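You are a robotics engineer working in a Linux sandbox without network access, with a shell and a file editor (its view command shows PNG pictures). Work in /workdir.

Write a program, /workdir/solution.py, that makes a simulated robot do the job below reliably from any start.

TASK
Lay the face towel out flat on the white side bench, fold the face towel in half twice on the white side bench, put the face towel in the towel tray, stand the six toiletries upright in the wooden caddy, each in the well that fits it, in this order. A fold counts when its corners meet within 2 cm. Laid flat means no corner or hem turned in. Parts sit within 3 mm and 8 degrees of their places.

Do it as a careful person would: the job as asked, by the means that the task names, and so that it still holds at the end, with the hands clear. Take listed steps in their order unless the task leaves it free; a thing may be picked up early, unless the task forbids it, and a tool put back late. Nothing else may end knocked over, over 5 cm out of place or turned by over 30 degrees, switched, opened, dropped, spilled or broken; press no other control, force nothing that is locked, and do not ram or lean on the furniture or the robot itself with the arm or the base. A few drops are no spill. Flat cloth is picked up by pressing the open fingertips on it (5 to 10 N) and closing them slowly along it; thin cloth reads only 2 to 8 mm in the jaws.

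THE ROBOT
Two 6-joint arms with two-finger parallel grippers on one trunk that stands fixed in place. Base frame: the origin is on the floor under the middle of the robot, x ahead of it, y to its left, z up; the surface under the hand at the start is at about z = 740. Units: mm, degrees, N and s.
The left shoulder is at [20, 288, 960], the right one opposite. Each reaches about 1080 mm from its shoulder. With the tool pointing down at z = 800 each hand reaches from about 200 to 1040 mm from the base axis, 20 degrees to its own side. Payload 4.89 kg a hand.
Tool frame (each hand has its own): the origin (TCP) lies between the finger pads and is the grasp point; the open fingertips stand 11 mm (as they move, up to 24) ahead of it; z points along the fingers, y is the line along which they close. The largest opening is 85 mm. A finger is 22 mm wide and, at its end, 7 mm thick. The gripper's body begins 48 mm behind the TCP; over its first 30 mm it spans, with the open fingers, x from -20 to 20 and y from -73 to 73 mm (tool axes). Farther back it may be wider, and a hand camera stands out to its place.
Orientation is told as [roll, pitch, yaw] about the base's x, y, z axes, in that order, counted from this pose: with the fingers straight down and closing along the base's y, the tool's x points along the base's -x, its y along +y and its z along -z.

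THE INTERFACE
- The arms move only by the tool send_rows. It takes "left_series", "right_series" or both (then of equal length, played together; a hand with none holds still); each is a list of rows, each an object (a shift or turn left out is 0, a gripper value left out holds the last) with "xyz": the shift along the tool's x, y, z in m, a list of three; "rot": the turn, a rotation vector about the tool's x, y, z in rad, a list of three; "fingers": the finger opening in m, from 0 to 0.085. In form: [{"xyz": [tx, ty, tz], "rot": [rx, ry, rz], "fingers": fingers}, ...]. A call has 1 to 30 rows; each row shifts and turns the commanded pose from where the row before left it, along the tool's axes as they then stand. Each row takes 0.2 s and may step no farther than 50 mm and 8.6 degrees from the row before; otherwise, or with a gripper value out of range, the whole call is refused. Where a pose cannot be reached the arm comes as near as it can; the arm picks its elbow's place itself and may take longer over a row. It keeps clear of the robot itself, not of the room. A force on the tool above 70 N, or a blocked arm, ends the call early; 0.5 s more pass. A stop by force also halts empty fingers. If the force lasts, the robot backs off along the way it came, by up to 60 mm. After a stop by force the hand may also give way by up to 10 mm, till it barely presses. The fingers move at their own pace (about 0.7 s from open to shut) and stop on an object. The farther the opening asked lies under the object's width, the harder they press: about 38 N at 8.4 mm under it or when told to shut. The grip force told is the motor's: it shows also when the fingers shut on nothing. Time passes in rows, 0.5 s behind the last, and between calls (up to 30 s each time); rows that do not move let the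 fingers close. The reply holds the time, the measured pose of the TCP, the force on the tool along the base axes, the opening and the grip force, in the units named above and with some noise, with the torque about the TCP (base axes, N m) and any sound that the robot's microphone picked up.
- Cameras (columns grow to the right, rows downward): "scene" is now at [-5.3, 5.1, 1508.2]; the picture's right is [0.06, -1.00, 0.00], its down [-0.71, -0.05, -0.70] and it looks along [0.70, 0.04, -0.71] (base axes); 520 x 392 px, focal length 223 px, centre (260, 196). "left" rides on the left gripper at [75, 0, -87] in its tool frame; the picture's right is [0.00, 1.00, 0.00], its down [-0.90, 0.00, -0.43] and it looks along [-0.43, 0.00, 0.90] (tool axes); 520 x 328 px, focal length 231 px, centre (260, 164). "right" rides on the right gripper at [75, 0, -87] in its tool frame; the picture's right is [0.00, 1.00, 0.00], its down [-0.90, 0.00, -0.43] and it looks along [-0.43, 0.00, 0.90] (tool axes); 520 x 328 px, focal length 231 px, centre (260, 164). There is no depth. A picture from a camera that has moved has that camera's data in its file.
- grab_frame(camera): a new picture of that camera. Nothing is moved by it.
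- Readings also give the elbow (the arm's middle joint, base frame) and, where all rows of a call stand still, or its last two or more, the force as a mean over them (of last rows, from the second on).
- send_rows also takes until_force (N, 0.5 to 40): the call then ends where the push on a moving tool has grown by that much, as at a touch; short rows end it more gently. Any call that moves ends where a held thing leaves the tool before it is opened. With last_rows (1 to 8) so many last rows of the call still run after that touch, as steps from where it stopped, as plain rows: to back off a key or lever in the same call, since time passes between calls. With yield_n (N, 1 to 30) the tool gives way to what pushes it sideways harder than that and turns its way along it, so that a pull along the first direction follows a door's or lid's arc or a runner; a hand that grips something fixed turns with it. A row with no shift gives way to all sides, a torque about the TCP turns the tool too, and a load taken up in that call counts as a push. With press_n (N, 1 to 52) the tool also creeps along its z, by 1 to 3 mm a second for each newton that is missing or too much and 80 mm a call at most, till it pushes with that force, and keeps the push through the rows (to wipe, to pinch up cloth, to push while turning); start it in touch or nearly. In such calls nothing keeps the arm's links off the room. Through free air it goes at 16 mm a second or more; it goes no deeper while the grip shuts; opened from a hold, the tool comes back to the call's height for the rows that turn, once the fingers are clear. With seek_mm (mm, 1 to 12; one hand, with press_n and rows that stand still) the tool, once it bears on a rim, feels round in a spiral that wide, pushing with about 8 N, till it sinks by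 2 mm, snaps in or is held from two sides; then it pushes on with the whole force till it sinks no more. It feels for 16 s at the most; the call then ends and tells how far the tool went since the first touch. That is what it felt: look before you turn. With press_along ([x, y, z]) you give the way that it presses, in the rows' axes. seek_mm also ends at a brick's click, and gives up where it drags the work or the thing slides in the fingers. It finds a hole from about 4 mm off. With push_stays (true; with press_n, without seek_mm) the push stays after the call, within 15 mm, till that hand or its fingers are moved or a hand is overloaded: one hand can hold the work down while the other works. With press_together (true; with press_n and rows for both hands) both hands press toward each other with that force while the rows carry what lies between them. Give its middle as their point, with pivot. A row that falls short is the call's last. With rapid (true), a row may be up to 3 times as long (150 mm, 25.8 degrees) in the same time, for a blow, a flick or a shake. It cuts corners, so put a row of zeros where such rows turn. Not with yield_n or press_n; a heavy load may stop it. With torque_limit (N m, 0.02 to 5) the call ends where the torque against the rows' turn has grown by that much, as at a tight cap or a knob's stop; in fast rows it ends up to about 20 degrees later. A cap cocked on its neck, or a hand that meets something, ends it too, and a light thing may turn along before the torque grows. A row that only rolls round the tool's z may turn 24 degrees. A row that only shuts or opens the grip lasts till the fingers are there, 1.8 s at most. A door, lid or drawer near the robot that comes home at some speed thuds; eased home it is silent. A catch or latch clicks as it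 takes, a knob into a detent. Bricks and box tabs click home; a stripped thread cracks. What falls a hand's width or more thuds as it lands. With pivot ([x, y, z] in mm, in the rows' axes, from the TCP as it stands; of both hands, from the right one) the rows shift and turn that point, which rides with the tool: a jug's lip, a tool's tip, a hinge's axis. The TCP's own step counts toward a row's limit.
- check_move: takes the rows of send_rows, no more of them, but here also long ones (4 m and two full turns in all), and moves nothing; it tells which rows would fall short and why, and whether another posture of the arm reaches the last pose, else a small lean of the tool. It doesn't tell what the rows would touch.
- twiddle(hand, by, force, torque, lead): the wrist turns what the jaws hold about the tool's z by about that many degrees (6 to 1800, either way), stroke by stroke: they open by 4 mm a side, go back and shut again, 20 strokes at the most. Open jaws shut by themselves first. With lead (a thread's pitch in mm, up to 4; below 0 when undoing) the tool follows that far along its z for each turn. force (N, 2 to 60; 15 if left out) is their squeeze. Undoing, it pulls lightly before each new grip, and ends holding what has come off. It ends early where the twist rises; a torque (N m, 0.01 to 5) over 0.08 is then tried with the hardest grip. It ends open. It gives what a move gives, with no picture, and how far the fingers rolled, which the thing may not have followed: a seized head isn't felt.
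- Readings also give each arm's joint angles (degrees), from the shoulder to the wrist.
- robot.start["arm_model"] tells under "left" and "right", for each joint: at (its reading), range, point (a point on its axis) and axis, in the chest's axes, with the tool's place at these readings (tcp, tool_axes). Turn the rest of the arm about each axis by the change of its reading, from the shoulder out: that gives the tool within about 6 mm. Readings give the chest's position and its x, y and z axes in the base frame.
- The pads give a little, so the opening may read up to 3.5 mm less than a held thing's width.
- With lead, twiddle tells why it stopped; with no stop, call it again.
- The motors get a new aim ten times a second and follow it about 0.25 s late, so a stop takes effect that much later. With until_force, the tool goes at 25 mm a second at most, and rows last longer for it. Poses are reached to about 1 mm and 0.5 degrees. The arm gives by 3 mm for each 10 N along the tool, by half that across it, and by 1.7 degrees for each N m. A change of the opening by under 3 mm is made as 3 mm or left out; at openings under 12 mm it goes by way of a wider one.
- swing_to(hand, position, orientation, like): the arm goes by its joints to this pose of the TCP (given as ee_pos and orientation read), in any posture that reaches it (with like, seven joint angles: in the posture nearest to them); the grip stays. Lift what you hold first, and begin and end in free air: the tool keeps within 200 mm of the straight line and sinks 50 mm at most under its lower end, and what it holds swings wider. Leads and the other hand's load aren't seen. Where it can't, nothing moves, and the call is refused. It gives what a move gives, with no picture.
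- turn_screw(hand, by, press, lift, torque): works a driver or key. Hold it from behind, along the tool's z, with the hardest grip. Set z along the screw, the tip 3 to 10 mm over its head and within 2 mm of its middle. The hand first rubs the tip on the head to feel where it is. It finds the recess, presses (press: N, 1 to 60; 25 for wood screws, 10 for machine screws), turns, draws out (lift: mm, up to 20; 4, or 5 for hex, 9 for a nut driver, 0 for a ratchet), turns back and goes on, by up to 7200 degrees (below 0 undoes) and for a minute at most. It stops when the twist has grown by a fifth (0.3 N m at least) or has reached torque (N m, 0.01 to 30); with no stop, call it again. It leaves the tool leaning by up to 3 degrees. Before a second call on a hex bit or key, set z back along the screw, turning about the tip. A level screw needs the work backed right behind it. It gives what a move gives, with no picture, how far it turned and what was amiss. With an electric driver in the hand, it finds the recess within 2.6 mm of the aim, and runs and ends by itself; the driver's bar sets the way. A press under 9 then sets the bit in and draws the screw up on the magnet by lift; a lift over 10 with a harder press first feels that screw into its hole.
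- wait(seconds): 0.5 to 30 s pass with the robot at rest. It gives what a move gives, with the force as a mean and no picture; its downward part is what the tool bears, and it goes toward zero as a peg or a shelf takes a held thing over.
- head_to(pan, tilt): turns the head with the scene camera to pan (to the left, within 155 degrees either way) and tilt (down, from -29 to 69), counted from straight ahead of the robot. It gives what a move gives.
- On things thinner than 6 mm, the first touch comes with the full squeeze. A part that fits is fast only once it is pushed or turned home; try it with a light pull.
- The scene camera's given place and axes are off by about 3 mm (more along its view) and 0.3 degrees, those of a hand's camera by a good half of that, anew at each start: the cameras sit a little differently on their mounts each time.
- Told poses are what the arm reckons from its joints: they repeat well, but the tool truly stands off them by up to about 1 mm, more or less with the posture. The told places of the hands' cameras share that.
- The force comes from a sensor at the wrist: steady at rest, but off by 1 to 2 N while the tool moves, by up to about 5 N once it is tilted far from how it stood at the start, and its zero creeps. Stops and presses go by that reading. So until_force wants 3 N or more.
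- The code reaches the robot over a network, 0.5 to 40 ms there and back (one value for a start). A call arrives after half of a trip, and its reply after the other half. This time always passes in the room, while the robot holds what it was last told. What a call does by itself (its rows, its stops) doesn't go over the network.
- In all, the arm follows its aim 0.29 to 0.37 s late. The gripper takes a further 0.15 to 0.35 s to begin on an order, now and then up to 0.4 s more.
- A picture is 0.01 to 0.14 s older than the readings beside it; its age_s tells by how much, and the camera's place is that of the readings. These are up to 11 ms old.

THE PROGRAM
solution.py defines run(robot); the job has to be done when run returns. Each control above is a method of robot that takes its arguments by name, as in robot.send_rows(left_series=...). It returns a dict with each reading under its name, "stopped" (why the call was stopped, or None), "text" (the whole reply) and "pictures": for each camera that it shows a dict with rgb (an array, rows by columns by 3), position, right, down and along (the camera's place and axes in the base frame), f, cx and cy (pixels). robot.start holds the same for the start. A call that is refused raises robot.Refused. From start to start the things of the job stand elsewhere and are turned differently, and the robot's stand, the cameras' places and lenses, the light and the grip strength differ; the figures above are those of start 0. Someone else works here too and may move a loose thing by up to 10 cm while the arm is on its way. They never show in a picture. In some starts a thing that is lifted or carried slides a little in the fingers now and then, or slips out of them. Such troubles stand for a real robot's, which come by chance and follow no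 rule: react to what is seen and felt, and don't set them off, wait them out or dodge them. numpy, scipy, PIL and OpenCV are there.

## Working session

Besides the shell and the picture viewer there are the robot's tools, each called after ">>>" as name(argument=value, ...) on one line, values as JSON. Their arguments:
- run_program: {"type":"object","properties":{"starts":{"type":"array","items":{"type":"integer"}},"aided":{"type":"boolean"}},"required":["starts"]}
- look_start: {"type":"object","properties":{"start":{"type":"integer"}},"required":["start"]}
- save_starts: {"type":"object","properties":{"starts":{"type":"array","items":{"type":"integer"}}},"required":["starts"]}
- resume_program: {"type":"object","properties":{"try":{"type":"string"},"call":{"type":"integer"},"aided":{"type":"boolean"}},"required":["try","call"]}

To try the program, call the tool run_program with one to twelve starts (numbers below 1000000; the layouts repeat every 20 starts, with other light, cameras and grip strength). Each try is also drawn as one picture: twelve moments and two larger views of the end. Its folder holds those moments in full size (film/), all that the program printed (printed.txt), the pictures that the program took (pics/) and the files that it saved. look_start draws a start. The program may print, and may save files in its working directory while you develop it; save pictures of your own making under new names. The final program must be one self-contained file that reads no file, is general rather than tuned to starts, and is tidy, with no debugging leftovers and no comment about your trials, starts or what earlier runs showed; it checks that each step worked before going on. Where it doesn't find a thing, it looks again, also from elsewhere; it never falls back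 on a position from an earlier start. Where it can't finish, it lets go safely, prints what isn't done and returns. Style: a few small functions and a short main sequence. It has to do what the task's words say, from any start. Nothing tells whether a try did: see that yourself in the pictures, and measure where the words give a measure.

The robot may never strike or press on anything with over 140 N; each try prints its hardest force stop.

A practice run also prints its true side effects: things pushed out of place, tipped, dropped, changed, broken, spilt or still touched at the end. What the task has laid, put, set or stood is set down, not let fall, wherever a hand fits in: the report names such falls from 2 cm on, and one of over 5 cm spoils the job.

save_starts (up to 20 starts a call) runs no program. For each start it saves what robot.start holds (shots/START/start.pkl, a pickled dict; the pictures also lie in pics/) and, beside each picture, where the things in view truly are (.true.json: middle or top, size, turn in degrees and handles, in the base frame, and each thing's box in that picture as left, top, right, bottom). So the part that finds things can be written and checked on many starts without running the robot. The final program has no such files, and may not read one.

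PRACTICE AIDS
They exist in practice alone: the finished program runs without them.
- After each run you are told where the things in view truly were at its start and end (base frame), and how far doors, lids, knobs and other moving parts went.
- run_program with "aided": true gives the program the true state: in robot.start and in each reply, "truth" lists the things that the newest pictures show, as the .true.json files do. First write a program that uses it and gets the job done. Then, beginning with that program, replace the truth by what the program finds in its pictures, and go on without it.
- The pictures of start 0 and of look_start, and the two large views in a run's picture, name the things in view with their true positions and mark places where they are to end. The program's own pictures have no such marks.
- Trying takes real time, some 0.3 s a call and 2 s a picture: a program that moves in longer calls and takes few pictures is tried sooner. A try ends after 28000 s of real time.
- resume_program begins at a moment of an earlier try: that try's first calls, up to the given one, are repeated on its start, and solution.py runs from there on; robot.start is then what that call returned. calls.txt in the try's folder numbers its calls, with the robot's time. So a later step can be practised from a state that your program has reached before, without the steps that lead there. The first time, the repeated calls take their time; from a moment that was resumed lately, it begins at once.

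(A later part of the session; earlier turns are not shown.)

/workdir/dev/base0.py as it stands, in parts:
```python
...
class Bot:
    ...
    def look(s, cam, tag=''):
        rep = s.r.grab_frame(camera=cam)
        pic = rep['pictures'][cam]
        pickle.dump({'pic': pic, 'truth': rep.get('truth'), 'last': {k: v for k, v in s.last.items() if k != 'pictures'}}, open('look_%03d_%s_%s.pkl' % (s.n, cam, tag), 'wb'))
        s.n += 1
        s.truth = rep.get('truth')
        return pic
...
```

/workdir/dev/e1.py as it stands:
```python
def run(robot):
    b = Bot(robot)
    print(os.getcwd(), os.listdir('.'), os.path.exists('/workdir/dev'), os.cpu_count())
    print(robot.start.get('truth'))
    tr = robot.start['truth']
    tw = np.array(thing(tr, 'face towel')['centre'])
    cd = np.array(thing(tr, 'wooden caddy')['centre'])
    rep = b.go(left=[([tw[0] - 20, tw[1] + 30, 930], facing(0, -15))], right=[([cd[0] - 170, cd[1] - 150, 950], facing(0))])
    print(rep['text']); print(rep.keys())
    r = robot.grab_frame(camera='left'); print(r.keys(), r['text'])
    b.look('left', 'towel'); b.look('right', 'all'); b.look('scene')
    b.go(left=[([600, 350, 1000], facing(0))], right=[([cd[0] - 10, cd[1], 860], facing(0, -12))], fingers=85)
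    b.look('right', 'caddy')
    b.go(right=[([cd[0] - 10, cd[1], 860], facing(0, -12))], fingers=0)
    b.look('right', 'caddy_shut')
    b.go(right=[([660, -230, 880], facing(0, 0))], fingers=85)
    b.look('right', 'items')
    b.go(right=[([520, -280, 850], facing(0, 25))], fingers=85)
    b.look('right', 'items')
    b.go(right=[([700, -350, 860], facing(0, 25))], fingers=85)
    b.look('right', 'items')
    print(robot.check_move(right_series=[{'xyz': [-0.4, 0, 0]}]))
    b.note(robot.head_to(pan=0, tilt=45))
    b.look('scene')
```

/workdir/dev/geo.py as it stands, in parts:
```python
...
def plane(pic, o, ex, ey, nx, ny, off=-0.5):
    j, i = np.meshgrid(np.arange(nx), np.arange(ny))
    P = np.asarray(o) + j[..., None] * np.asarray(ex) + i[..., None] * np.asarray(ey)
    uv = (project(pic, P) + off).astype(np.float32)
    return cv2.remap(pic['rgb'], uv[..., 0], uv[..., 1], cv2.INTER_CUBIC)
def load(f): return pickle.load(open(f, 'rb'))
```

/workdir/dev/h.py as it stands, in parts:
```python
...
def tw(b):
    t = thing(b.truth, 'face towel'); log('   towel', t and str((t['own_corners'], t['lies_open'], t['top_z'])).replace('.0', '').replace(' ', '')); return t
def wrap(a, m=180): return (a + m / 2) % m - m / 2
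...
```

View /workdir/v/m.png

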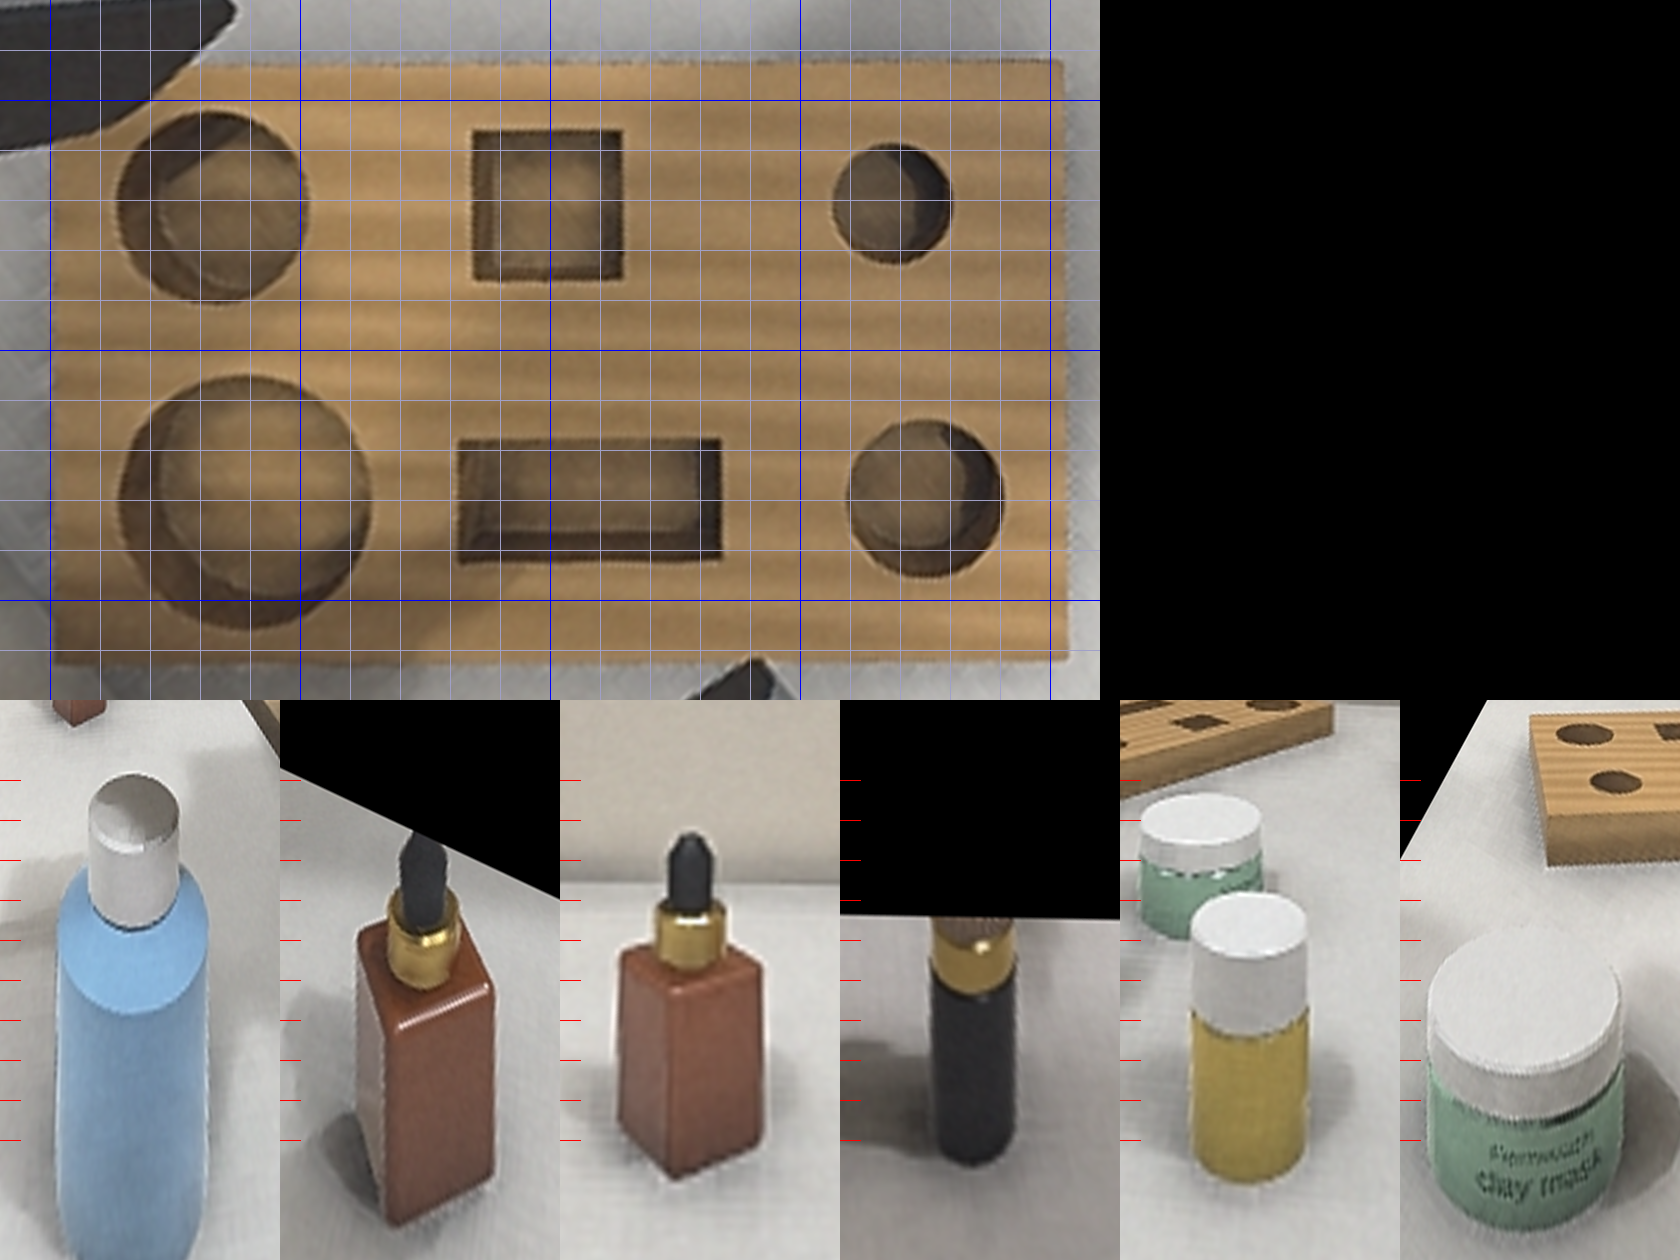

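```bash
cd /workdir; cat > dev/layouts.py <<'EOF'
import json, numpy as np
def layout(s):
    th={}
    for c in ['scene','left','right']:
        for t in json.load(open(f'/workdir/shots/{s}/pics/000_{c}.true.json'))['things']:
            th.setdefault(t['name'],t)
    p=th['pink pyjama shorts']['centre']
    th['bench']=(round((p[0]+126)/50)*50-2.5, p[1]+606)
    return th
ITEMS=['toner bottle','face oil bottle','mask brush','mask jar','wrapped face soap','balm stick']
def rect(c,sx,sy,yaw,n=30):
    a=np.radians(yaw); R=np.array([[np.cos(a),-np.sin(a)],[np.sin(a),np.cos(a)]])
    t=np.linspace(-.5,.5,n); P=np.concatenate([np.c_[t*sx,0*t+k*sy] for k in(-.5,.5)]+[np.c_[0*t+k*sx,t*sy] for k in(-.5,.5)])
    return P@R.T+np.array(c[:2])
EOF
python3 - <<'EOF'
import sys; sys.path.insert(0,'dev')
from layouts import *; from geo import *
tiles=[]
for s in range(20):
    th=layout(s); cx,cy=th['bench']; e=cx-242.5
    T=rect(th['towel tray']['top'],222,222,th['towel tray']['yaw'])
    C=rect(th['wooden caddy']['centre'],200,118,th['wooden caddy']['yaw'])
    P=[(n,rect(th[n]['centre'],*th[n]['size'][:2],th[n]['yaw']) ) for n in ITEMS]+[('caddy',C)]
    def side(x0,x1):
        m=T[(T[:,0]>x0)&(T[:,0]<x1)]; L=m[:,1].min() if len(m) else 999
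        r=sorted([(p[(p[:,0]>x0)&(p[:,0]<x1)][:,1].max(),n[:10]) for n,p in P if ((p[:,0]>x0)&(p[:,0]<x1)).any()])[::-1]
        return L,r
    L,r=side(e,e+345); L2,r2=side(e+60,e+130)
    print(s,'edge %.0f'%e,'L %.0f'%L,'gap %.0f'%(L-r[0][0]),r[0][1],'| next gap %.0f'%(L-r[1][0]),'| band: L %.0f'%L2,[(int(a),b) for a,b in r2[:1]])
    d=load(f'shots/{s}/start.pkl'); pic=d['pictures']['left']; c=np.array(th['face towel']['centre'])
    im=plane(pic,[c[0]+170,c[1]+180,745],[0,-1,0],[-1,0,0],340,340)[:,:,::-1].copy()
    for i,q in enumerate(th['face towel']['own_corners']):
        cv2.circle(im,(int(c[1]+180-q[1]),int(c[0]+170-q[0])),3,(0,0,255),1); cv2.putText(im,str(i),(int(c[1]+184-q[1]),int(c[0]+170-q[0])),0,0.4,(0,0,255))
    cv2.putText(im,str(s),(5,20),0,0.6,(255,0,0),2); tiles.append(im)
cv2.imwrite('v/m.png',np.vstack([np.hstack(tiles[i:i+5]) for i in range(0,20,5)]))
EOF
```

```text
0 edge 555 L 225 gap 274 caddy | next gap 402 | band: L 999 [(-177, 'mask brush')]
1 edge 455 L 121 gap 298 caddy | next gap 414 | band: L 999 [(-310, 'wrapped fa')]
2 edge 505 L 340 gap 394 caddy | next gap 402 | band: L 999 [(-62, 'toner bott')]
3 edge 505 L 200 gap 341 wrapped fa | next gap 361 | band: L 210 [(-160, 'balm stick')]
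4 edge 505 L 181 gap 293 caddy | next gap 359 | band: L 999 [(-177, 'mask jar')]
5 edge 555 L 311 gap 375 caddy | next gap 483 | band: L 999 [(-172, 'toner bott')]
6 edge 505 L 241 gap 435 toner bott | next gap 462 | band: L 256 [(-193, 'toner bott')]
7 edge 455 L 146 gap 375 caddy | next gap 392 | band: L 146 [(-278, 'wrapped fa')]
8 edge 555 L 245 gap 344 mask jar | next gap 366 | band: L 245 [(-99, 'mask jar')]
9 edge 505 L 203 gap 358 toner bott | next gap 408 | band: L 203 [(-155, 'toner bott')]
10 edge 605 L 155 gap 392 balm stick | next gap 392 | band: L 155 [(-236, 'balm stick')]
11 edge 505 L 198 gap 362 caddy | next gap 395 | band: L 213 [(-236, 'face oil b')]
12 edge 555 L 264 gap 386 wrapped fa | next gap 395 | band: L 999 [(-121, 'wrapped fa')]
13 edge 505 L 212 gap 341 caddy | next gap 372 | band: L 267 [(-159, 'balm stick')]
14 edge 555 L 253 gap 369 caddy | next gap 407 | band: L 999 [(-195, 'balm stick')]
15 edge 505 L 248 gap 394 wrapped fa | next gap 425 | band: L 999 [(-148, 'wrapped fa')]
16 edge 505 L 98 gap 362 mask jar | next gap 364 | band: L 113 [(-270, 'mask jar')]
17 edge 555 L 246 gap 319 caddy | next gap 356 | band: L 411 [(-125, 'toner bott')]
18 edge 505 L 196 gap 291 caddy | next gap 355 | band: L 252 [(-162, 'wrapped fa')]
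19 edge 505 L 180 gap 322 wrapped fa | next gap 340 | band: L 999 [(-205, 'balm stick')]
```

View /workdir/v/m.png

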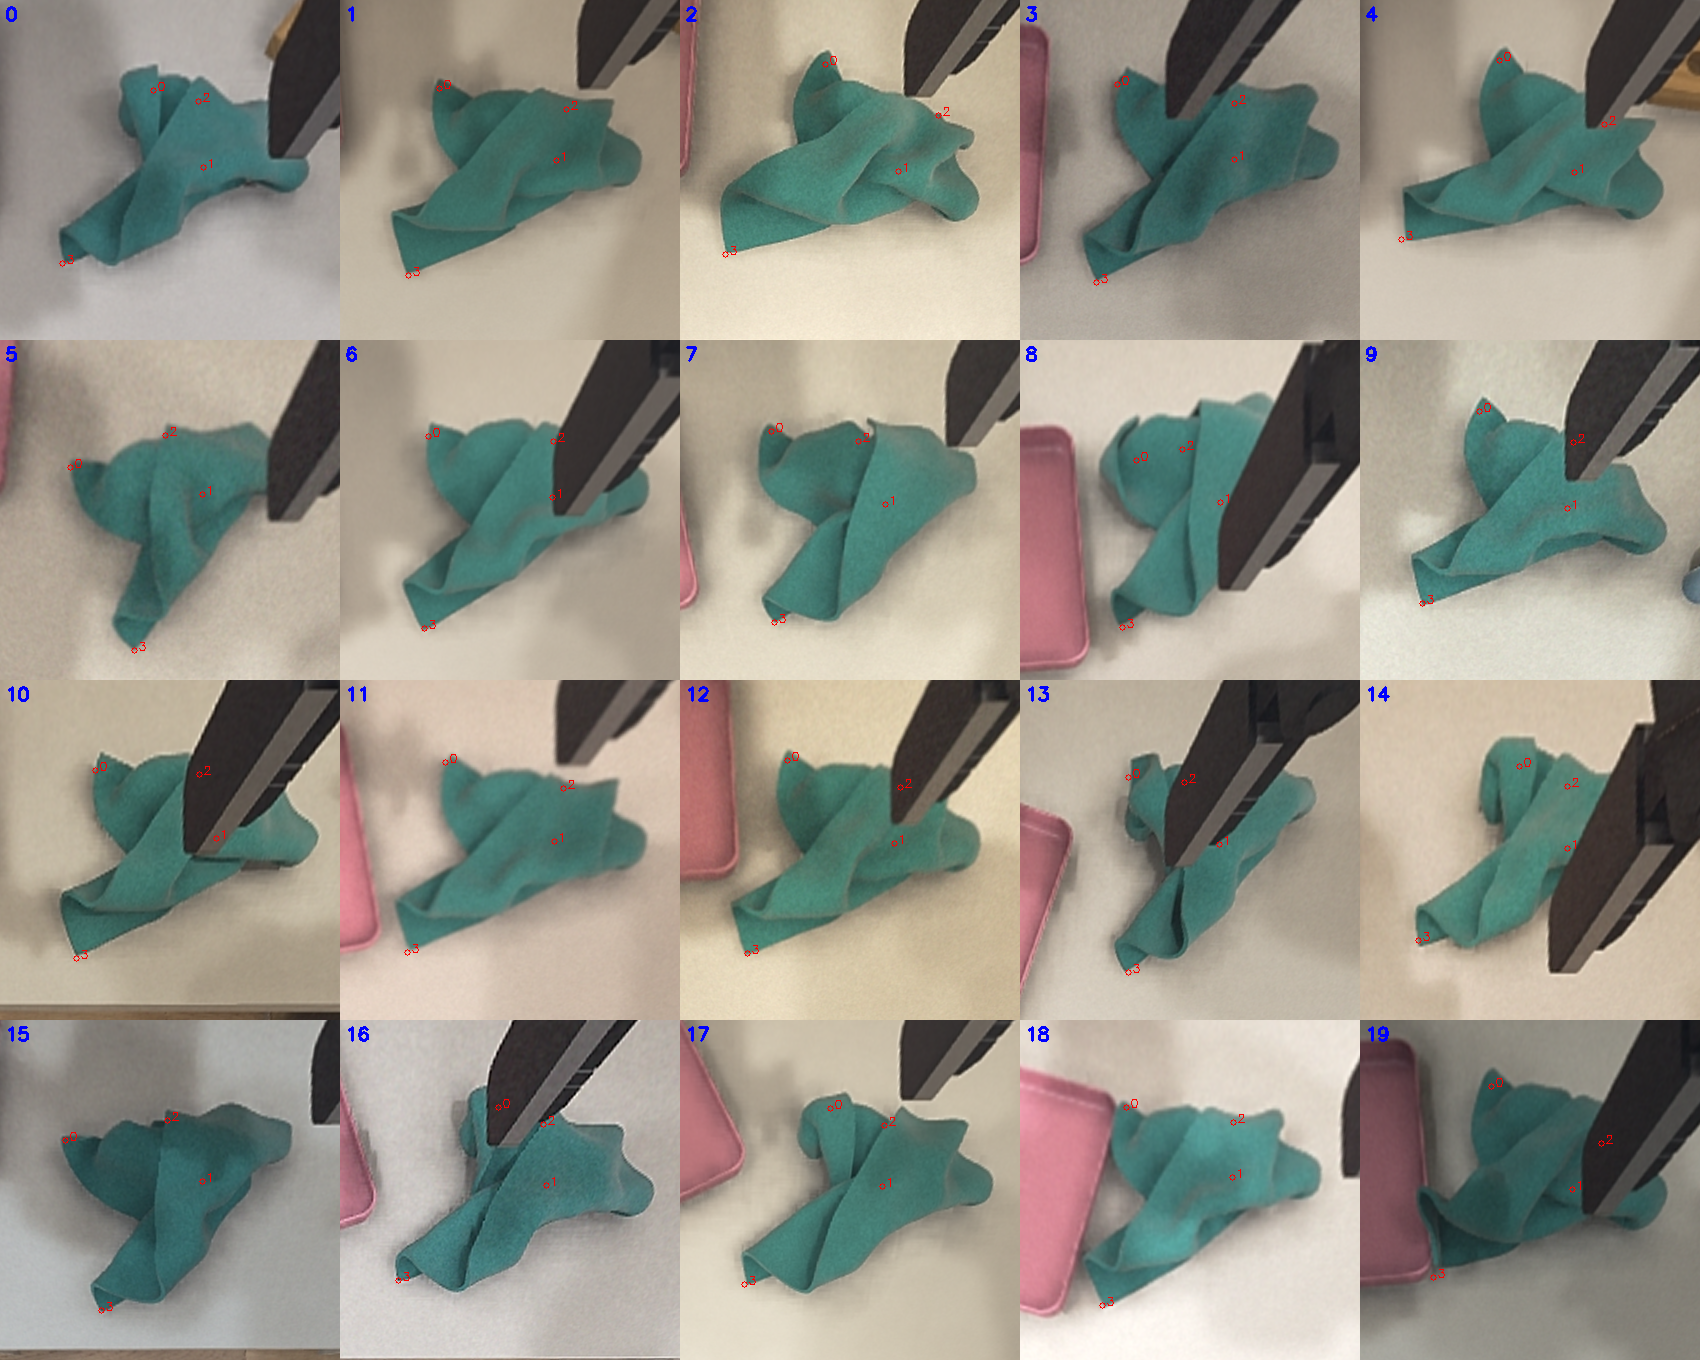

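```bash
cd /workdir; ls; ls dev runs; cat dev/base0.py; cat dev/h.py
```

```text
dev
pics
runs
shots
solution.py
start0
v
dev:
base0.py
e1.py
e2.py
e3.py
e4.py
e5.py
e6.py
e7.py
e8.py
geo.py
h.py
layouts.py
mont.py
show.sh

runs:
002_start0
003_start3
004_start3
005_start3
006_start3
007_start3
008_start3
009_start3
010_start3
import time, os, pickle, json
import numpy as np
import cv2
from scipy.spatial.transform import Rotation as Rot

DOWN = np.diag([-1.0, 1.0, -1.0])
def rpy(r, p, y):
    return Rot.from_euler('xyz', [r, p, y], degrees=True).as_matrix() @ DOWN
def facing(yaw, lean=0.0):
    return rpy(0, -lean, yaw)

LOG = open('log.txt', 'w')
def log(*a, **k): print(*a, file=LOG, flush=True)
class Bot:
    def __init__(s, robot):
        s.r = robot; s.last = robot.start; s.n = 0; s.log = []
    def pose(s, h):
        return np.array(s.last[h + '_ee_pos'], float), rpy(*s.last[h + '_orientation'])
    def note(s, rep, tag=''):
        s.last = rep
        f = lambda v, d=0: ','.join('%.*f' % (d, x) for x in v)
        log(tag, 't%.0f/%.0f' % (rep['clock'], time.time() - T0), (rep['stopped'] or '')[:110],
              *['|%s %s,%.1f %s F%s w%s' % (h[0], f(rep[h + '_ee_pos'][:2]), rep[h + '_ee_pos'][2], f(rep[h + '_orientation']), f(rep[h + '_force'], 1), rep[h + '_gripper_width']) for h in ('left', 'right')])
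        return rep
    def rows(s, h, way, step, n=None, fingers=None):
        p, R = s.pose(h); out = []
        for k, (q, S) in enumerate(way):
            q = np.array(q, float)
            rv = Rot.from_matrix(R.T @ S).as_rotvec()
            m = n[k] if n else s.count(p, R, q, S, step)
            for i in range(m):
                Ri = R @ Rot.from_rotvec(rv * i / m).as_matrix()
                row = {'xyz': list(Ri.T @ (q - p) / m / 1000), 'rot': list(rv / m)}
                out.append(row)
            p, R = q, S
        if fingers is not None: out[0]['fingers'] = fingers / 1000
        return out
    def count(s, p, R, q, S, step):
        a = np.degrees(np.linalg.norm(Rot.from_matrix(R.T @ S).as_rotvec()))
        return max(1, int(np.ceil(max(np.linalg.norm(np.array(q) - p) / step, a / 8.4))))
    def go(s, step=45, fingers=None, tag='go', opts={}, **ways):
        n = None
        for h, way in ways.items():
            p, R = s.pose(h); c = []
            for q, S in way:
                c.append(s.count(p, R, q, S, step)); p, R = np.array(q, float), S
            n = c if n is None else list(np.maximum(n, c))
        ser = {h + '_series': s.rows(h, way, step, n, fingers) for h, way in ways.items()}
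        for i in range(0, sum(n), 30):
            rep = s.note(s.r.send_rows(**{k: v[i:i + 30] for k, v in ser.items()}, **opts), tag)
            if rep['stopped']: break
        return rep
    def grip(s, w, *hands, **opts):
        return s.note(s.r.send_rows(**{h + '_series': [{'fingers': w / 1000}] for h in hands}, **opts), 'grip')
    def look(s, cam, tag=''):
        rep = s.r.grab_frame(camera=cam)
        pic = rep['pictures'][cam]
        pickle.dump({'pic': pic, 'truth': rep.get('truth'), 'last': {k: v for k, v in s.last.items() if k != 'pictures'}}, open('look_%03d_%s_%s.pkl' % (s.n, cam, tag), 'wb'))
        s.n += 1
        s.truth = rep.get('truth')
        return pic
T0 = time.time()
def thing(truth, name):
    if isinstance(truth, dict): truth = truth.get('things', truth)
    return next((t for t in truth if t['name'] == name), None)
def tip(w): return np.sqrt(57.15**2 - (w/2-5)**2) - 32.6
def tw(b):
    t = thing(b.truth, 'face towel'); log('   towel', t and str((t['own_corners'], t['lies_open'], t['top_z'])).replace('.0', '').replace(' ', '')); return t
def wrap(a, m=180): return (a + m / 2) % m - m / 2
def ang(d): return np.degrees(np.arctan2(d[1], d[0]))
def unit(d): return np.array(d) / np.linalg.norm(d)
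def tilt(R, toward, deg):
    return Rot.from_rotvec(np.radians(deg) * unit([-toward[1], toward[0], 0])).as_matrix() @ R
def at(p, R, w=0): return (np.array(p, float) - R[:, 2] * tip(w), R)
def pinch(b, w=50, N=7, **pts):
    b.go(fingers=w, **{h: [([*p, 830], facing(y))] for h, (p, y) in pts.items()})
    b.go(step=25, **{h: [([*p, 740 + tip(w) + 8], facing(y))] for h, (p, y) in pts.items()})
    b.note(b.r.send_rows(press_n=N, **{h + '_series': [{}] * 4 for h in pts}), 'press')
    ws = list(np.linspace(w, 0, 9)[1:]) + [0, 0]
    b.note(b.r.send_rows(press_n=N, **{h + '_series': [{'fingers': x / 1000, 'xyz': [0.00001, 0, 0]} for x in ws] for h in pts}), 'close')
def pinch2(b, w=40, N=7, n=5, z0=742, **pts):
    b.go(step=45, fingers=w, **{h: [([*p, 850], facing(y)), ([*p, z0 + tip(w) + 3], facing(y))] for h, (p, y) in pts.items()})
    b.note(b.r.send_rows(press_n=N, **{h + '_series': [{}] * 2 for h in pts}), 'press')
    ws = list(np.linspace(w, 0, n + 1)[1:])
    b.note(b.r.send_rows(**{h + '_series': [{'fingers': x / 1000, 'xyz': [0, 0, -0.0003]} for x in ws] + [{}, {}] for h in pts}), 'close')
def corner(C, i, inset=22):
    d = unit(unit((C[(i + 1) % 4] - C[i])[:2]) + unit((C[(i - 1) % 4] - C[i])[:2]))
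    return C[i][:2] + d * inset, wrap(ang(d))
def survey(b, x=720, y=40):
    b.go(left=[([x, y, 980], facing(0, -20))], right=[([600, -350, 980], facing(0))], fingers=85)
    b.look('left'); return np.array(tw(b)['own_corners'])
def pinch2(b, w=40, N=6, z0=742, **pts):
    b.go(step=45, fingers=w, **{h: [([*p, 850], facing(y)), ([*p, z0 + tip(w) + 2], facing(y))] for h, (p, y) in pts.items()})
    b.note(b.r.send_rows(press_n=N, **{h + '_series': [{}] * 2 for h in pts}), 'press')
    b.note(b.r.send_rows(**{h + '_series': [{'fingers': 0}] for h in pts}), 'close')
def press_close(b, hands, w, N, n, wig=0.0012):
    b.note(b.r.send_rows(press_n=N, **{h + '_series': [{}] * 2 for h in hands}), 'press')
    ws = list(np.linspace(w, 0, n + 1)[1:]) + [0, 0]
    b.note(b.r.send_rows(press_n=N, **{h + '_series': [{'fingers': x / 1000, 'xyz': [wig * (-1) ** i, 0, 0]} for i, x in enumerate(ws)] for h in hands}), 'close')
def v3(p, z=0): return np.array([p[0], p[1], z], float)
def yaw_for(n, near):
    return near + wrap(ang(n) - 90 - near)
def hem_pinch(b, D=32, w=44, N=6, n=7, z0=742, **pts):
    """pts: hand -> (point on hem, inward normal, yaw)"""
    b.go(step=45, fingers=w, **{h: [(v3(p + nn * (D - w / 2), 850), facing(y)), (v3(p + nn * (D - w / 2), z0 + tip(w) + 3), facing(y))] for h, (p, nn, y) in pts.items()})
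    ser = {}
    for h, (p, nn, y) in pts.items():
        s = np.sign(facing(y)[:2, 1] @ nn)
        ws = np.linspace(w, 4, n + 1)[1:]
        ser[h + '_series'] = [{}] * 3 + [{'fingers': x / 1000, 'xyz': [0, s * (w - 4) / n / 2000, 0]} for x in ws] + [{'fingers': 0, 'xyz': [0.001, 0, 0]}, {'xyz': [-0.001, 0, 0]}, {}]
    b.note(b.r.send_rows(press_n=N, **ser), 'close')
def let_go(b, hands, fwd, w=50, n=4):
    ser = {}
    for h in hands:
        R = b.pose(h)[1]
        ser[h + '_series'] = [{'fingers': w * (i + 1) / n / 1000, 'xyz': list(R.T @ v3(fwd) * w / 2 / n / 1000)} for i in range(n)] + [{}] * 2
    b.note(b.r.send_rows(**ser), 'open')
def hem_pts(C, i, j, side=15):
    e = unit((C[j] - C[i])[:2]); n = np.array([-e[1], e[0]])
    if n @ (C.mean(0) - C[i])[:2] < 0: n = -n
    return C[i][:2] + e * side, C[j][:2] - e * side, n
```

```bash
cd /workdir/dev; for f in e4.py e5.py e6.py e7.py e8.py; do echo "#### $f"; cat $f; done; cat geo.py layouts.py mont.py show.sh
```

```text
#### e4.py
def run(robot):
    b = Bot(robot)
    b.last = robot.wait(seconds=0.5)
    pl, yl = np.array([896 - 16, 185 - 15.]), 45
    pr, yr = np.array([881 - 14, -118 + 17.]), -50
    b.go(left=[([*pl, 900], facing(yl))], right=[([*pr, 900], facing(yr))], fingers=40)
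    pinch2(b, left=(pl, yl), right=(pr, yr))
    b.look('left'); b.look('right'); tw(b)
    half = 125; y0 = 35
    both = lambda *pts, a=45: dict(left=[at([x, y0 + half, z], facing(a)) for x, z in pts], right=[at([x, y0 - half, z], facing(-a)) for x, z in pts])
    b.go(step=40, **both((820, 850), (640, 1070)))
    b.look('scene'); tw(b)
    half = 145
    b.go(step=5, **both((640, 1070)), opts=dict(until_force=3))
    half = (b.pose('left')[0][1] - b.pose('right')[0][1]) / 2 - 1
    b.look('scene'); b.look('left'); b.look('right'); tw(b)
    b.go(step=40, **both((450, 1060), (450, 790)))
    b.look('scene'); tw(b)
    b.go(step=30, **both((650, 765), (830, 752)))
    b.look('left'); b.look('right'); tw(b)
    b.grip(30, 'left', 'right')
    b.look('left'); b.look('right'); tw(b)
    b.go(step=40, **both((830, 850)))
    C = survey(b, 690, 35)
#### e5.py
def run(robot):
    b = Bot(robot)
    b.last = robot.wait(seconds=0.5)
    C = np.array([[881,-118,743],[581,-22,748],[640,250,748],[930,160,747.]])
    (pr, yr), (pl, yl) = corner(C, 0), corner(C, 1)
    b.go(left=[([*pl, 900], facing(yl))], right=[([*pr, 900], facing(yr))], fingers=40)
    pinch2(b, left=(pl, yl), right=(pr, yr))
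    b.look('left'); b.look('right'); tw(b)
    half = 125; y0 = 35
    both = lambda *pts, a=45: dict(left=[at([x, y0 + half, z], facing(a)) for x, z in pts], right=[at([x, y0 - half, z], facing(-a)) for x, z in pts])
    b.go(step=45, left=[at([*pl + [10, 40], 1000], facing(yl)), at([640, y0 + half, 1070], facing(45))], right=[at([*pr + [-20, 50], 1000], facing(yr)), at([640, y0 - half, 1070], facing(-45))])
    b.look('scene'); tw(b)
    half = 150
    b.go(step=5, **both((640, 1070)), opts=dict(until_force=3))
    half = (b.pose('left')[0][1] - b.pose('right')[0][1]) / 2 - 1
    b.look('scene'); b.look('left'); b.look('right'); tw(b)
    b.go(step=45, **both((450, 1060), (450, 790), (650, 765), (830, 750)))
    b.look('left'); b.look('right'); tw(b)
    b.grip(40, 'left', 'right')
    b.look('left'); b.look('right'); tw(b)
    b.go(step=40, **both((830, 850)))
    C = survey(b, 690, 35)
#### e6.py
def run(robot):
    b = Bot(robot)
    b.last = robot.wait(seconds=0.5)
    C = np.array([[881,-118,743],[581,-22,748],[640,250,748],[930,160,747.]])
    first = True
    for w, inset, turn, N, n in [(40, 22, 0, 7, 8), (50, 30, 0, 7, 8), (50, 12, 90, 7, 8), (30, 20, 0, 7, 8), (40, 26, 45, 7, 8), (40, 22, 0, 10, 8), (40, 22, 0, 7, 4), (40,22,0,4,8)]:
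        log('VARIANT', w, inset, turn, N, n)
        (pr, yr), (pl, yl) = corner(C, 0, inset), corner(C, 1, inset)
        yl -= turn; yr += turn
        if first: b.go(left=[([*pl, 900], facing(yl))], right=[([*pr, 900], facing(yr))], fingers=w); first = False
        pts = dict(left=(pl, yl), right=(pr, yr))
        b.go(step=45, fingers=w, **{h: [([*p, 790], facing(y)), ([*p, 742 + tip(w) + 3], facing(y))] for h, (p, y) in pts.items()})
        press_close(b, pts, w, N, n)
        b.go(step=15, **{h: [([*p, 790], facing(y))] for h, (p, y) in pts.items()})
        b.look('left'); b.look('right'); tw(b)
        b.go(step=45, fingers=50, **{h: [([*p, 790.5], facing(y)), ([*p, 791], facing(y)), ([*p, 792], facing(y)), ([*p, 800], facing(y))] for h, (p, y) in pts.items()})
        b.look('right'); C[:2] = np.array(tw(b)['own_corners'])[:2]
#### e7.py
def run(robot):
    b = Bot(robot)
    b.last = robot.wait(seconds=0.5)
    C = np.array([[881,-118,743],[581,-22,748],[640,250,748],[930,160,747.]])
    pl, pr, n = hem_pts(C, 1, 0); y = yaw_for(n, -45)
    b.go(left=[([*pl, 900], facing(y))], right=[([*pr, 900], facing(y))], fingers=44)
    hem_pinch(b, left=(pl, n, y), right=(pr, n, y))
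    b.look('left'); b.look('right'); tw(b)
    half = 120; y0 = 30
    both = lambda *pts: dict(left=[at([x, y0 + half, z], facing(-90)) for x, z in pts], right=[at([x, y0 - half, z], facing(-90)) for x, z in pts])
    b.go(step=45, left=[at([*pl + [20, 60], 1000], facing(y)), at([640, y0 + half, 1070], facing(-90))], right=[at([*pr + [-20, 70], 1000], facing(y)), at([640, y0 - half, 1070], facing(-90))])
    half = 150
    b.go(step=5, **both((640, 1070)), opts=dict(until_force=3))
    half = (b.pose('left')[0][1] - b.pose('right')[0][1]) / 2 - 2
    b.look('scene'); b.look('left'); b.look('right'); tw(b)
    b.go(step=45, **both((450, 1060), (450, 790), (650, 765), (810, 750)))
    b.look('left'); b.look('right'); tw(b)
    let_go(b, ['left', 'right'], [1, 0])
    b.look('left'); b.look('right'); tw(b)
    b.go(step=40, **both((850, 850)))
    C = survey(b, 690, 35)
    pl, pr, n = hem_pts(C, 2, 3); y = yaw_for(n, -90)
    if pl[1] < pr[1]: pl, pr = pr, pl
    b.go(left=[([*pl, 900], facing(y))], right=[([*pr, 900], facing(y))], fingers=44)
    hem_pinch(b, left=(pl, n, y), right=(pr, n, y))
    b.look('left'); b.look('right'); tw(b)
    path = [(45, 785), (90, 845), (150, 865), (210, 830), (255, 775), (268, 755)]
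    b.go(step=30, **{h: [at(v3(p + n * s, z), facing(y)) for s, z in path] for h, p in (('left', pl), ('right', pr))})
    b.look('left'); b.look('right'); tw(b)
    let_go(b, ['left', 'right'], n)
    b.look('left'); b.look('right'); tw(b)
    b.go(step=40, **{h: [at(v3(p + n * 305, 850), facing(y))] for h, p in (('left', pl), ('right', pr))})
    C = survey(b, 740, 35)
#### e8.py
def run(robot):
    b = Bot(robot)
    b.last = robot.wait(seconds=0.5)
    p = np.array([755., -134]); n = unit([-0.045, 1]); y = yaw_for(n, 0)
    b.go(left=[([700, 380, 1000], facing(0))], right=[([*p, 900], facing(y))], fingers=48)
    hem_pinch(b, D=38, w=48, z0=746, right=(p, n, y))
    b.look('right'); tw(b)
    path = [(50, 785), (95, 840), (155, 860), (215, 830), (265, 780), (279, 762)]
    b.go(step=30, right=[at(v3(p + n * s, z), facing(y)) for s, z in path[:3]])
    b.look('right'); b.look('scene'); tw(b)
    b.go(step=30, right=[at(v3(p + n * s, z), facing(y)) for s, z in path[3:]])
    b.look('right'); tw(b)
    let_go(b, ['right'], n, 46)
    b.look('right'); tw(b)
    b.go(step=40, right=[at(v3(p + n * 315, 850), facing(y))])
    b.go(right=[([740, 100, 900], facing(0, -15))], fingers=85)
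    b.look('right'); tw(b)
    p = np.array([748., 22])
    b.go(right=[([*p, 880], facing(y))], fingers=56)
    hem_pinch(b, D=44, w=58, z0=755, N=8, right=(p, n, y))
    b.look('right'); tw(b)
    b.go(step=30, right=[at(v3(p + n * 60, 800), facing(y)), at(v3(p + n * 130, 900), facing(y))])
    b.look('right'); b.look('scene'); tw(b)
    b.go(left=[([600, 600, 1000], facing(0))])
    T = np.array([715., 317]); y = -3
    b.go(step=30, right=[at(v3(T + [0, 100], 900), facing(y))])
    b.look('right'); b.look('scene'); tw(b)
    b.go(step=20, right=[at(v3(T + [0, 90], 860), facing(y)), at(v3(T + [0, 30], 820), facing(y)), at(v3(T + [0, -36], 762), facing(y))])
    b.look('right'); tw(b)
    let_go(b, ['right'], -n, 50)
    b.look('right'); tw(b)
    b.go(step=40, right=[at(v3(T + [0, -60], 850), facing(y))])
    b.go(right=[([600, -200, 1000], facing(0))], left=[([715, 317, 920], facing(0, -15))], fingers=85)
    b.look('left'); tw(b)
import numpy as np, cv2, pickle
def project(pic, P):
    d = np.asarray(P, float) - pic['position']
    z = d @ pic['along']
    return np.stack([pic['cx'] + pic['f'] * (d @ pic['right']) / z, pic['cy'] + pic['f'] * (d @ pic['down']) / z], -1)
def plane(pic, o, ex, ey, nx, ny, off=-0.5):
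    j, i = np.meshgrid(np.arange(nx), np.arange(ny))
    P = np.asarray(o) + j[..., None] * np.asarray(ex) + i[..., None] * np.asarray(ey)
    uv = (project(pic, P) + off).astype(np.float32)
    return cv2.remap(pic['rgb'], uv[..., 0], uv[..., 1], cv2.INTER_CUBIC)
def load(f): return pickle.load(open(f, 'rb'))
import json, numpy as np
def layout(s):
    th={}
    for c in ['scene','left','right']:
        for t in json.load(open(f'/workdir/shots/{s}/pics/000_{c}.true.json'))['things']:
            th.setdefault(t['name'],t)
    p=th['pink pyjama shorts']['centre']
    th['bench']=(round((p[0]+126)/50)*50-2.5, p[1]+606)
    return th
ITEMS=['toner bottle','face oil bottle','mask brush','mask jar','wrapped face soap','balm stick']
def rect(c,sx,sy,yaw,n=30):
    a=np.radians(yaw); R=np.array([[np.cos(a),-np.sin(a)],[np.sin(a),np.cos(a)]])
    t=np.linspace(-.5,.5,n); P=np.concatenate([np.c_[t*sx,0*t+k*sy] for k in(-.5,.5)]+[np.c_[0*t+k*sx,t*sy] for k in(-.5,.5)])
    return P@R.T+np.array(c[:2])
import sys, cv2, numpy as np, os
def mont(files, out, cols=2, scale=1.5):
    ims=[]
    for f in files:
        im=cv2.imread(f) if isinstance(f,str) else f
        im=cv2.resize(im,None,fx=scale,fy=scale,interpolation=cv2.INTER_CUBIC if scale>1 else cv2.INTER_AREA)
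        if isinstance(f,str): cv2.putText(im,os.path.basename(f)[:-4],(4,14),0,0.5,(0,0,255),1)
        ims.append(im)
    H=max(i.shape[0] for i in ims); W=max(i.shape[1] for i in ims)
    ims=[cv2.copyMakeBorder(i,0,H-i.shape[0],0,W-i.shape[1],0) for i in ims]
    while len(ims)%cols: ims.append(np.zeros_like(ims[0]))
    cv2.imwrite(out,np.vstack([np.hstack(ims[i:i+cols]) for i in range(0,len(ims),cols)]))
if __name__=='__main__':
    mont(sys.argv[4:],sys.argv[1],int(sys.argv[2]),float(sys.argv[3]))
#!/bin/bash
# show.sh run cols scale [pattern]
cd /workdir/runs/$1*/pics; python3 /workdir/dev/mont.py /workdir/v/m.png ${2:-3} ${3:-1} $(ls *.png | grep -v ^000 | grep -E "${4:-.}")
```

```bash
cd /workdir; python3 dev/mont.py v/m.png 3 1.2 shots/0/pics/000_scene.png shots/3/pics/000_scene.png shots/8/pics/000_scene.png shots/10/pics/000_scene.png shots/18/pics/000_scene.png shots/19/pics/000_scene.png; cat shots/3/pics/000_scene.true.json | head -c 3500; ls runs/010_start3 runs/010_start3/pics
```

```text
{"time_s": 0.0, "things": [{"name": "face towel", "centre": [696.0, 48.0, 763.0], "corners": [[584.0, 152.0, 743.0], [694.0, -68.0, 753.0], [763.0, 14.0, 758.0], [782.0, 131.0, 745.0]], "top_z": 799.0, "own_corners": [[782.0, 131.0, 745.0], [707.0, 14.0, 744.0], [763.0, 14.0, 758.0], [584.0, 152.0, 743.0]], "lies_open": 0.24, "box": [211, 207, 274, 248]}, {"name": "towel tray", "top": [715.0, 317.0, 744.0], "size": [219.0, 219.0], "yaw": -93.0}, {"name": "wooden caddy", "centre": [845.0, -333.0, 751.0], "size": [200.0, 118.0, 22.0], "yaw": 69.0, "tilt": 0, "foot_top_z": [740.0, 762.0], "box": [307, 183, 358, 214]}, {"name": "toner bottle", "centre": [554.0, -411.0, 782.0], "size": [36.0, 36.0, 84.0], "yaw": 21.0, "tilt": 0, "foot_top_z": [740.0, 824.0], "box": [366,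 236, 382, 258]}, {"name": "face oil bottle", "centre": [548.0, -347.0, 777.0], "size": [28.0, 28.0, 75.0], "yaw": -160.0, "tilt": 0, "foot_top_z": [740.0, 815.0], "box": [349, 241, 363, 259]}, {"name": "mask brush", "centre": [714.0, -237.0, 779.0], "size": [25.0, 25.0, 78.0], "yaw": -75.0, "tilt": 0, "foot_top_z": [740.0, 818.0], "box": [313, 206, 321, 223]}, {"name": "mask jar", "centre": [673.0, -420.0, 758.0], "size": [48.0, 48.0, 36.0], "yaw": 98.0, "tilt": 0, "foot_top_z": [740.0, 776.0], "box": [357, 218, 372, 233]}, {"name": "wrapped face soap", "centre": [665.0, -162.0, 759.0], "size": [50.0, 22.0, 38.0], "yaw": 151.0, "tilt": 0, "foot_top_z": [740.0, 778.0], "box": [293, 219, 304, 236]}, {"name": "balm stick", "centre": [576.0, -176.0, 767.0], "size": [29.0, 29.0, 54.0], "yaw": 95.0, "tilt": 0, "foot_top_z": [740.0, 794.0], "box": [301, 237, 311, 252]}, {"name": "towel tray", "centre": [715.0, 317.0, 751.0], "size": [225.0, 225.0, 22.0], "yaw": -93.0, "tilt": 0, "foot_top_z": [740.0, 762.0], "box": [139, 199, 210, 245]}, {"name": "pink pyjama shorts", "centre": [621.0, -566.0, 781.0], "corners": [[513.0, -502.0, 788.0], [520.0, -634.0, 747.0], [712.0, -668.0, 751.0], [696.0, -493.0, 770.0]], "top_z": 871.0, "own_corners": [[577.0, -551.0, 745.0], [585.0, -662.0, 746.0], [698.0, -666.0, 745.0], [721.0, -537.0, 747.0]], "lies_open": 0.17, "neck": [649.0, -632.0, 745.0], "box": [387, 211, 446, 261]}, {"name": "washing basket", "centre": [625.0, -586.0, 780.0], "size": [205.0, 320.0, 80.0], "yaw": -90.0, "tilt": 0, "foot_top_z": [740.0, 820.0], "box": [373, 194, 472, 274]}, {"name": "light switch rocker", "centre": [985.0, 350.0, 1143.0], "handles": [[986.0, 350.0, 1123.0]], "moves": "turns", "axis": [0.0, -1.0, 0.0], "pivot": [987.0, 350.0, 1143.0], "now": 7.0, "shut_open":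 [-7.0, 7.0], "box": [155, 88, 169, 96]}]}runs/010_start3:
calls.txt
film
film.png
log.txt
look_000_right_.pkl
look_001_right_.pkl
look_002_scene_.pkl
look_003_right_.pkl
look_004_right_.pkl
look_005_right_.pkl
look_006_right_.pkl
look_007_right_.pkl
look_008_scene_.pkl
look_009_right_.pkl
look_010_scene_.pkl
look_011_right_.pkl
look_012_right_.pkl
look_013_left_.pkl
pics
printed.txt
solution.py

runs/010_start3/pics:
086_left.json
086_left.png
093_right.json
093_right.png
095_right.json
095_right.png
096_scene.json
096_scene.png
098_right.json
098_right.png
100_right.json
100_right.png
104_right.json
104_right.png
108_right.json
108_right.png
111_right.json
111_right.png
112_scene.json
112_scene.png
115_right.json
115_right.png
116_scene.json
116_scene.png
118_right.json
118_right.png
120_right.json
120_right.png
124_left.json
124_left.png
```

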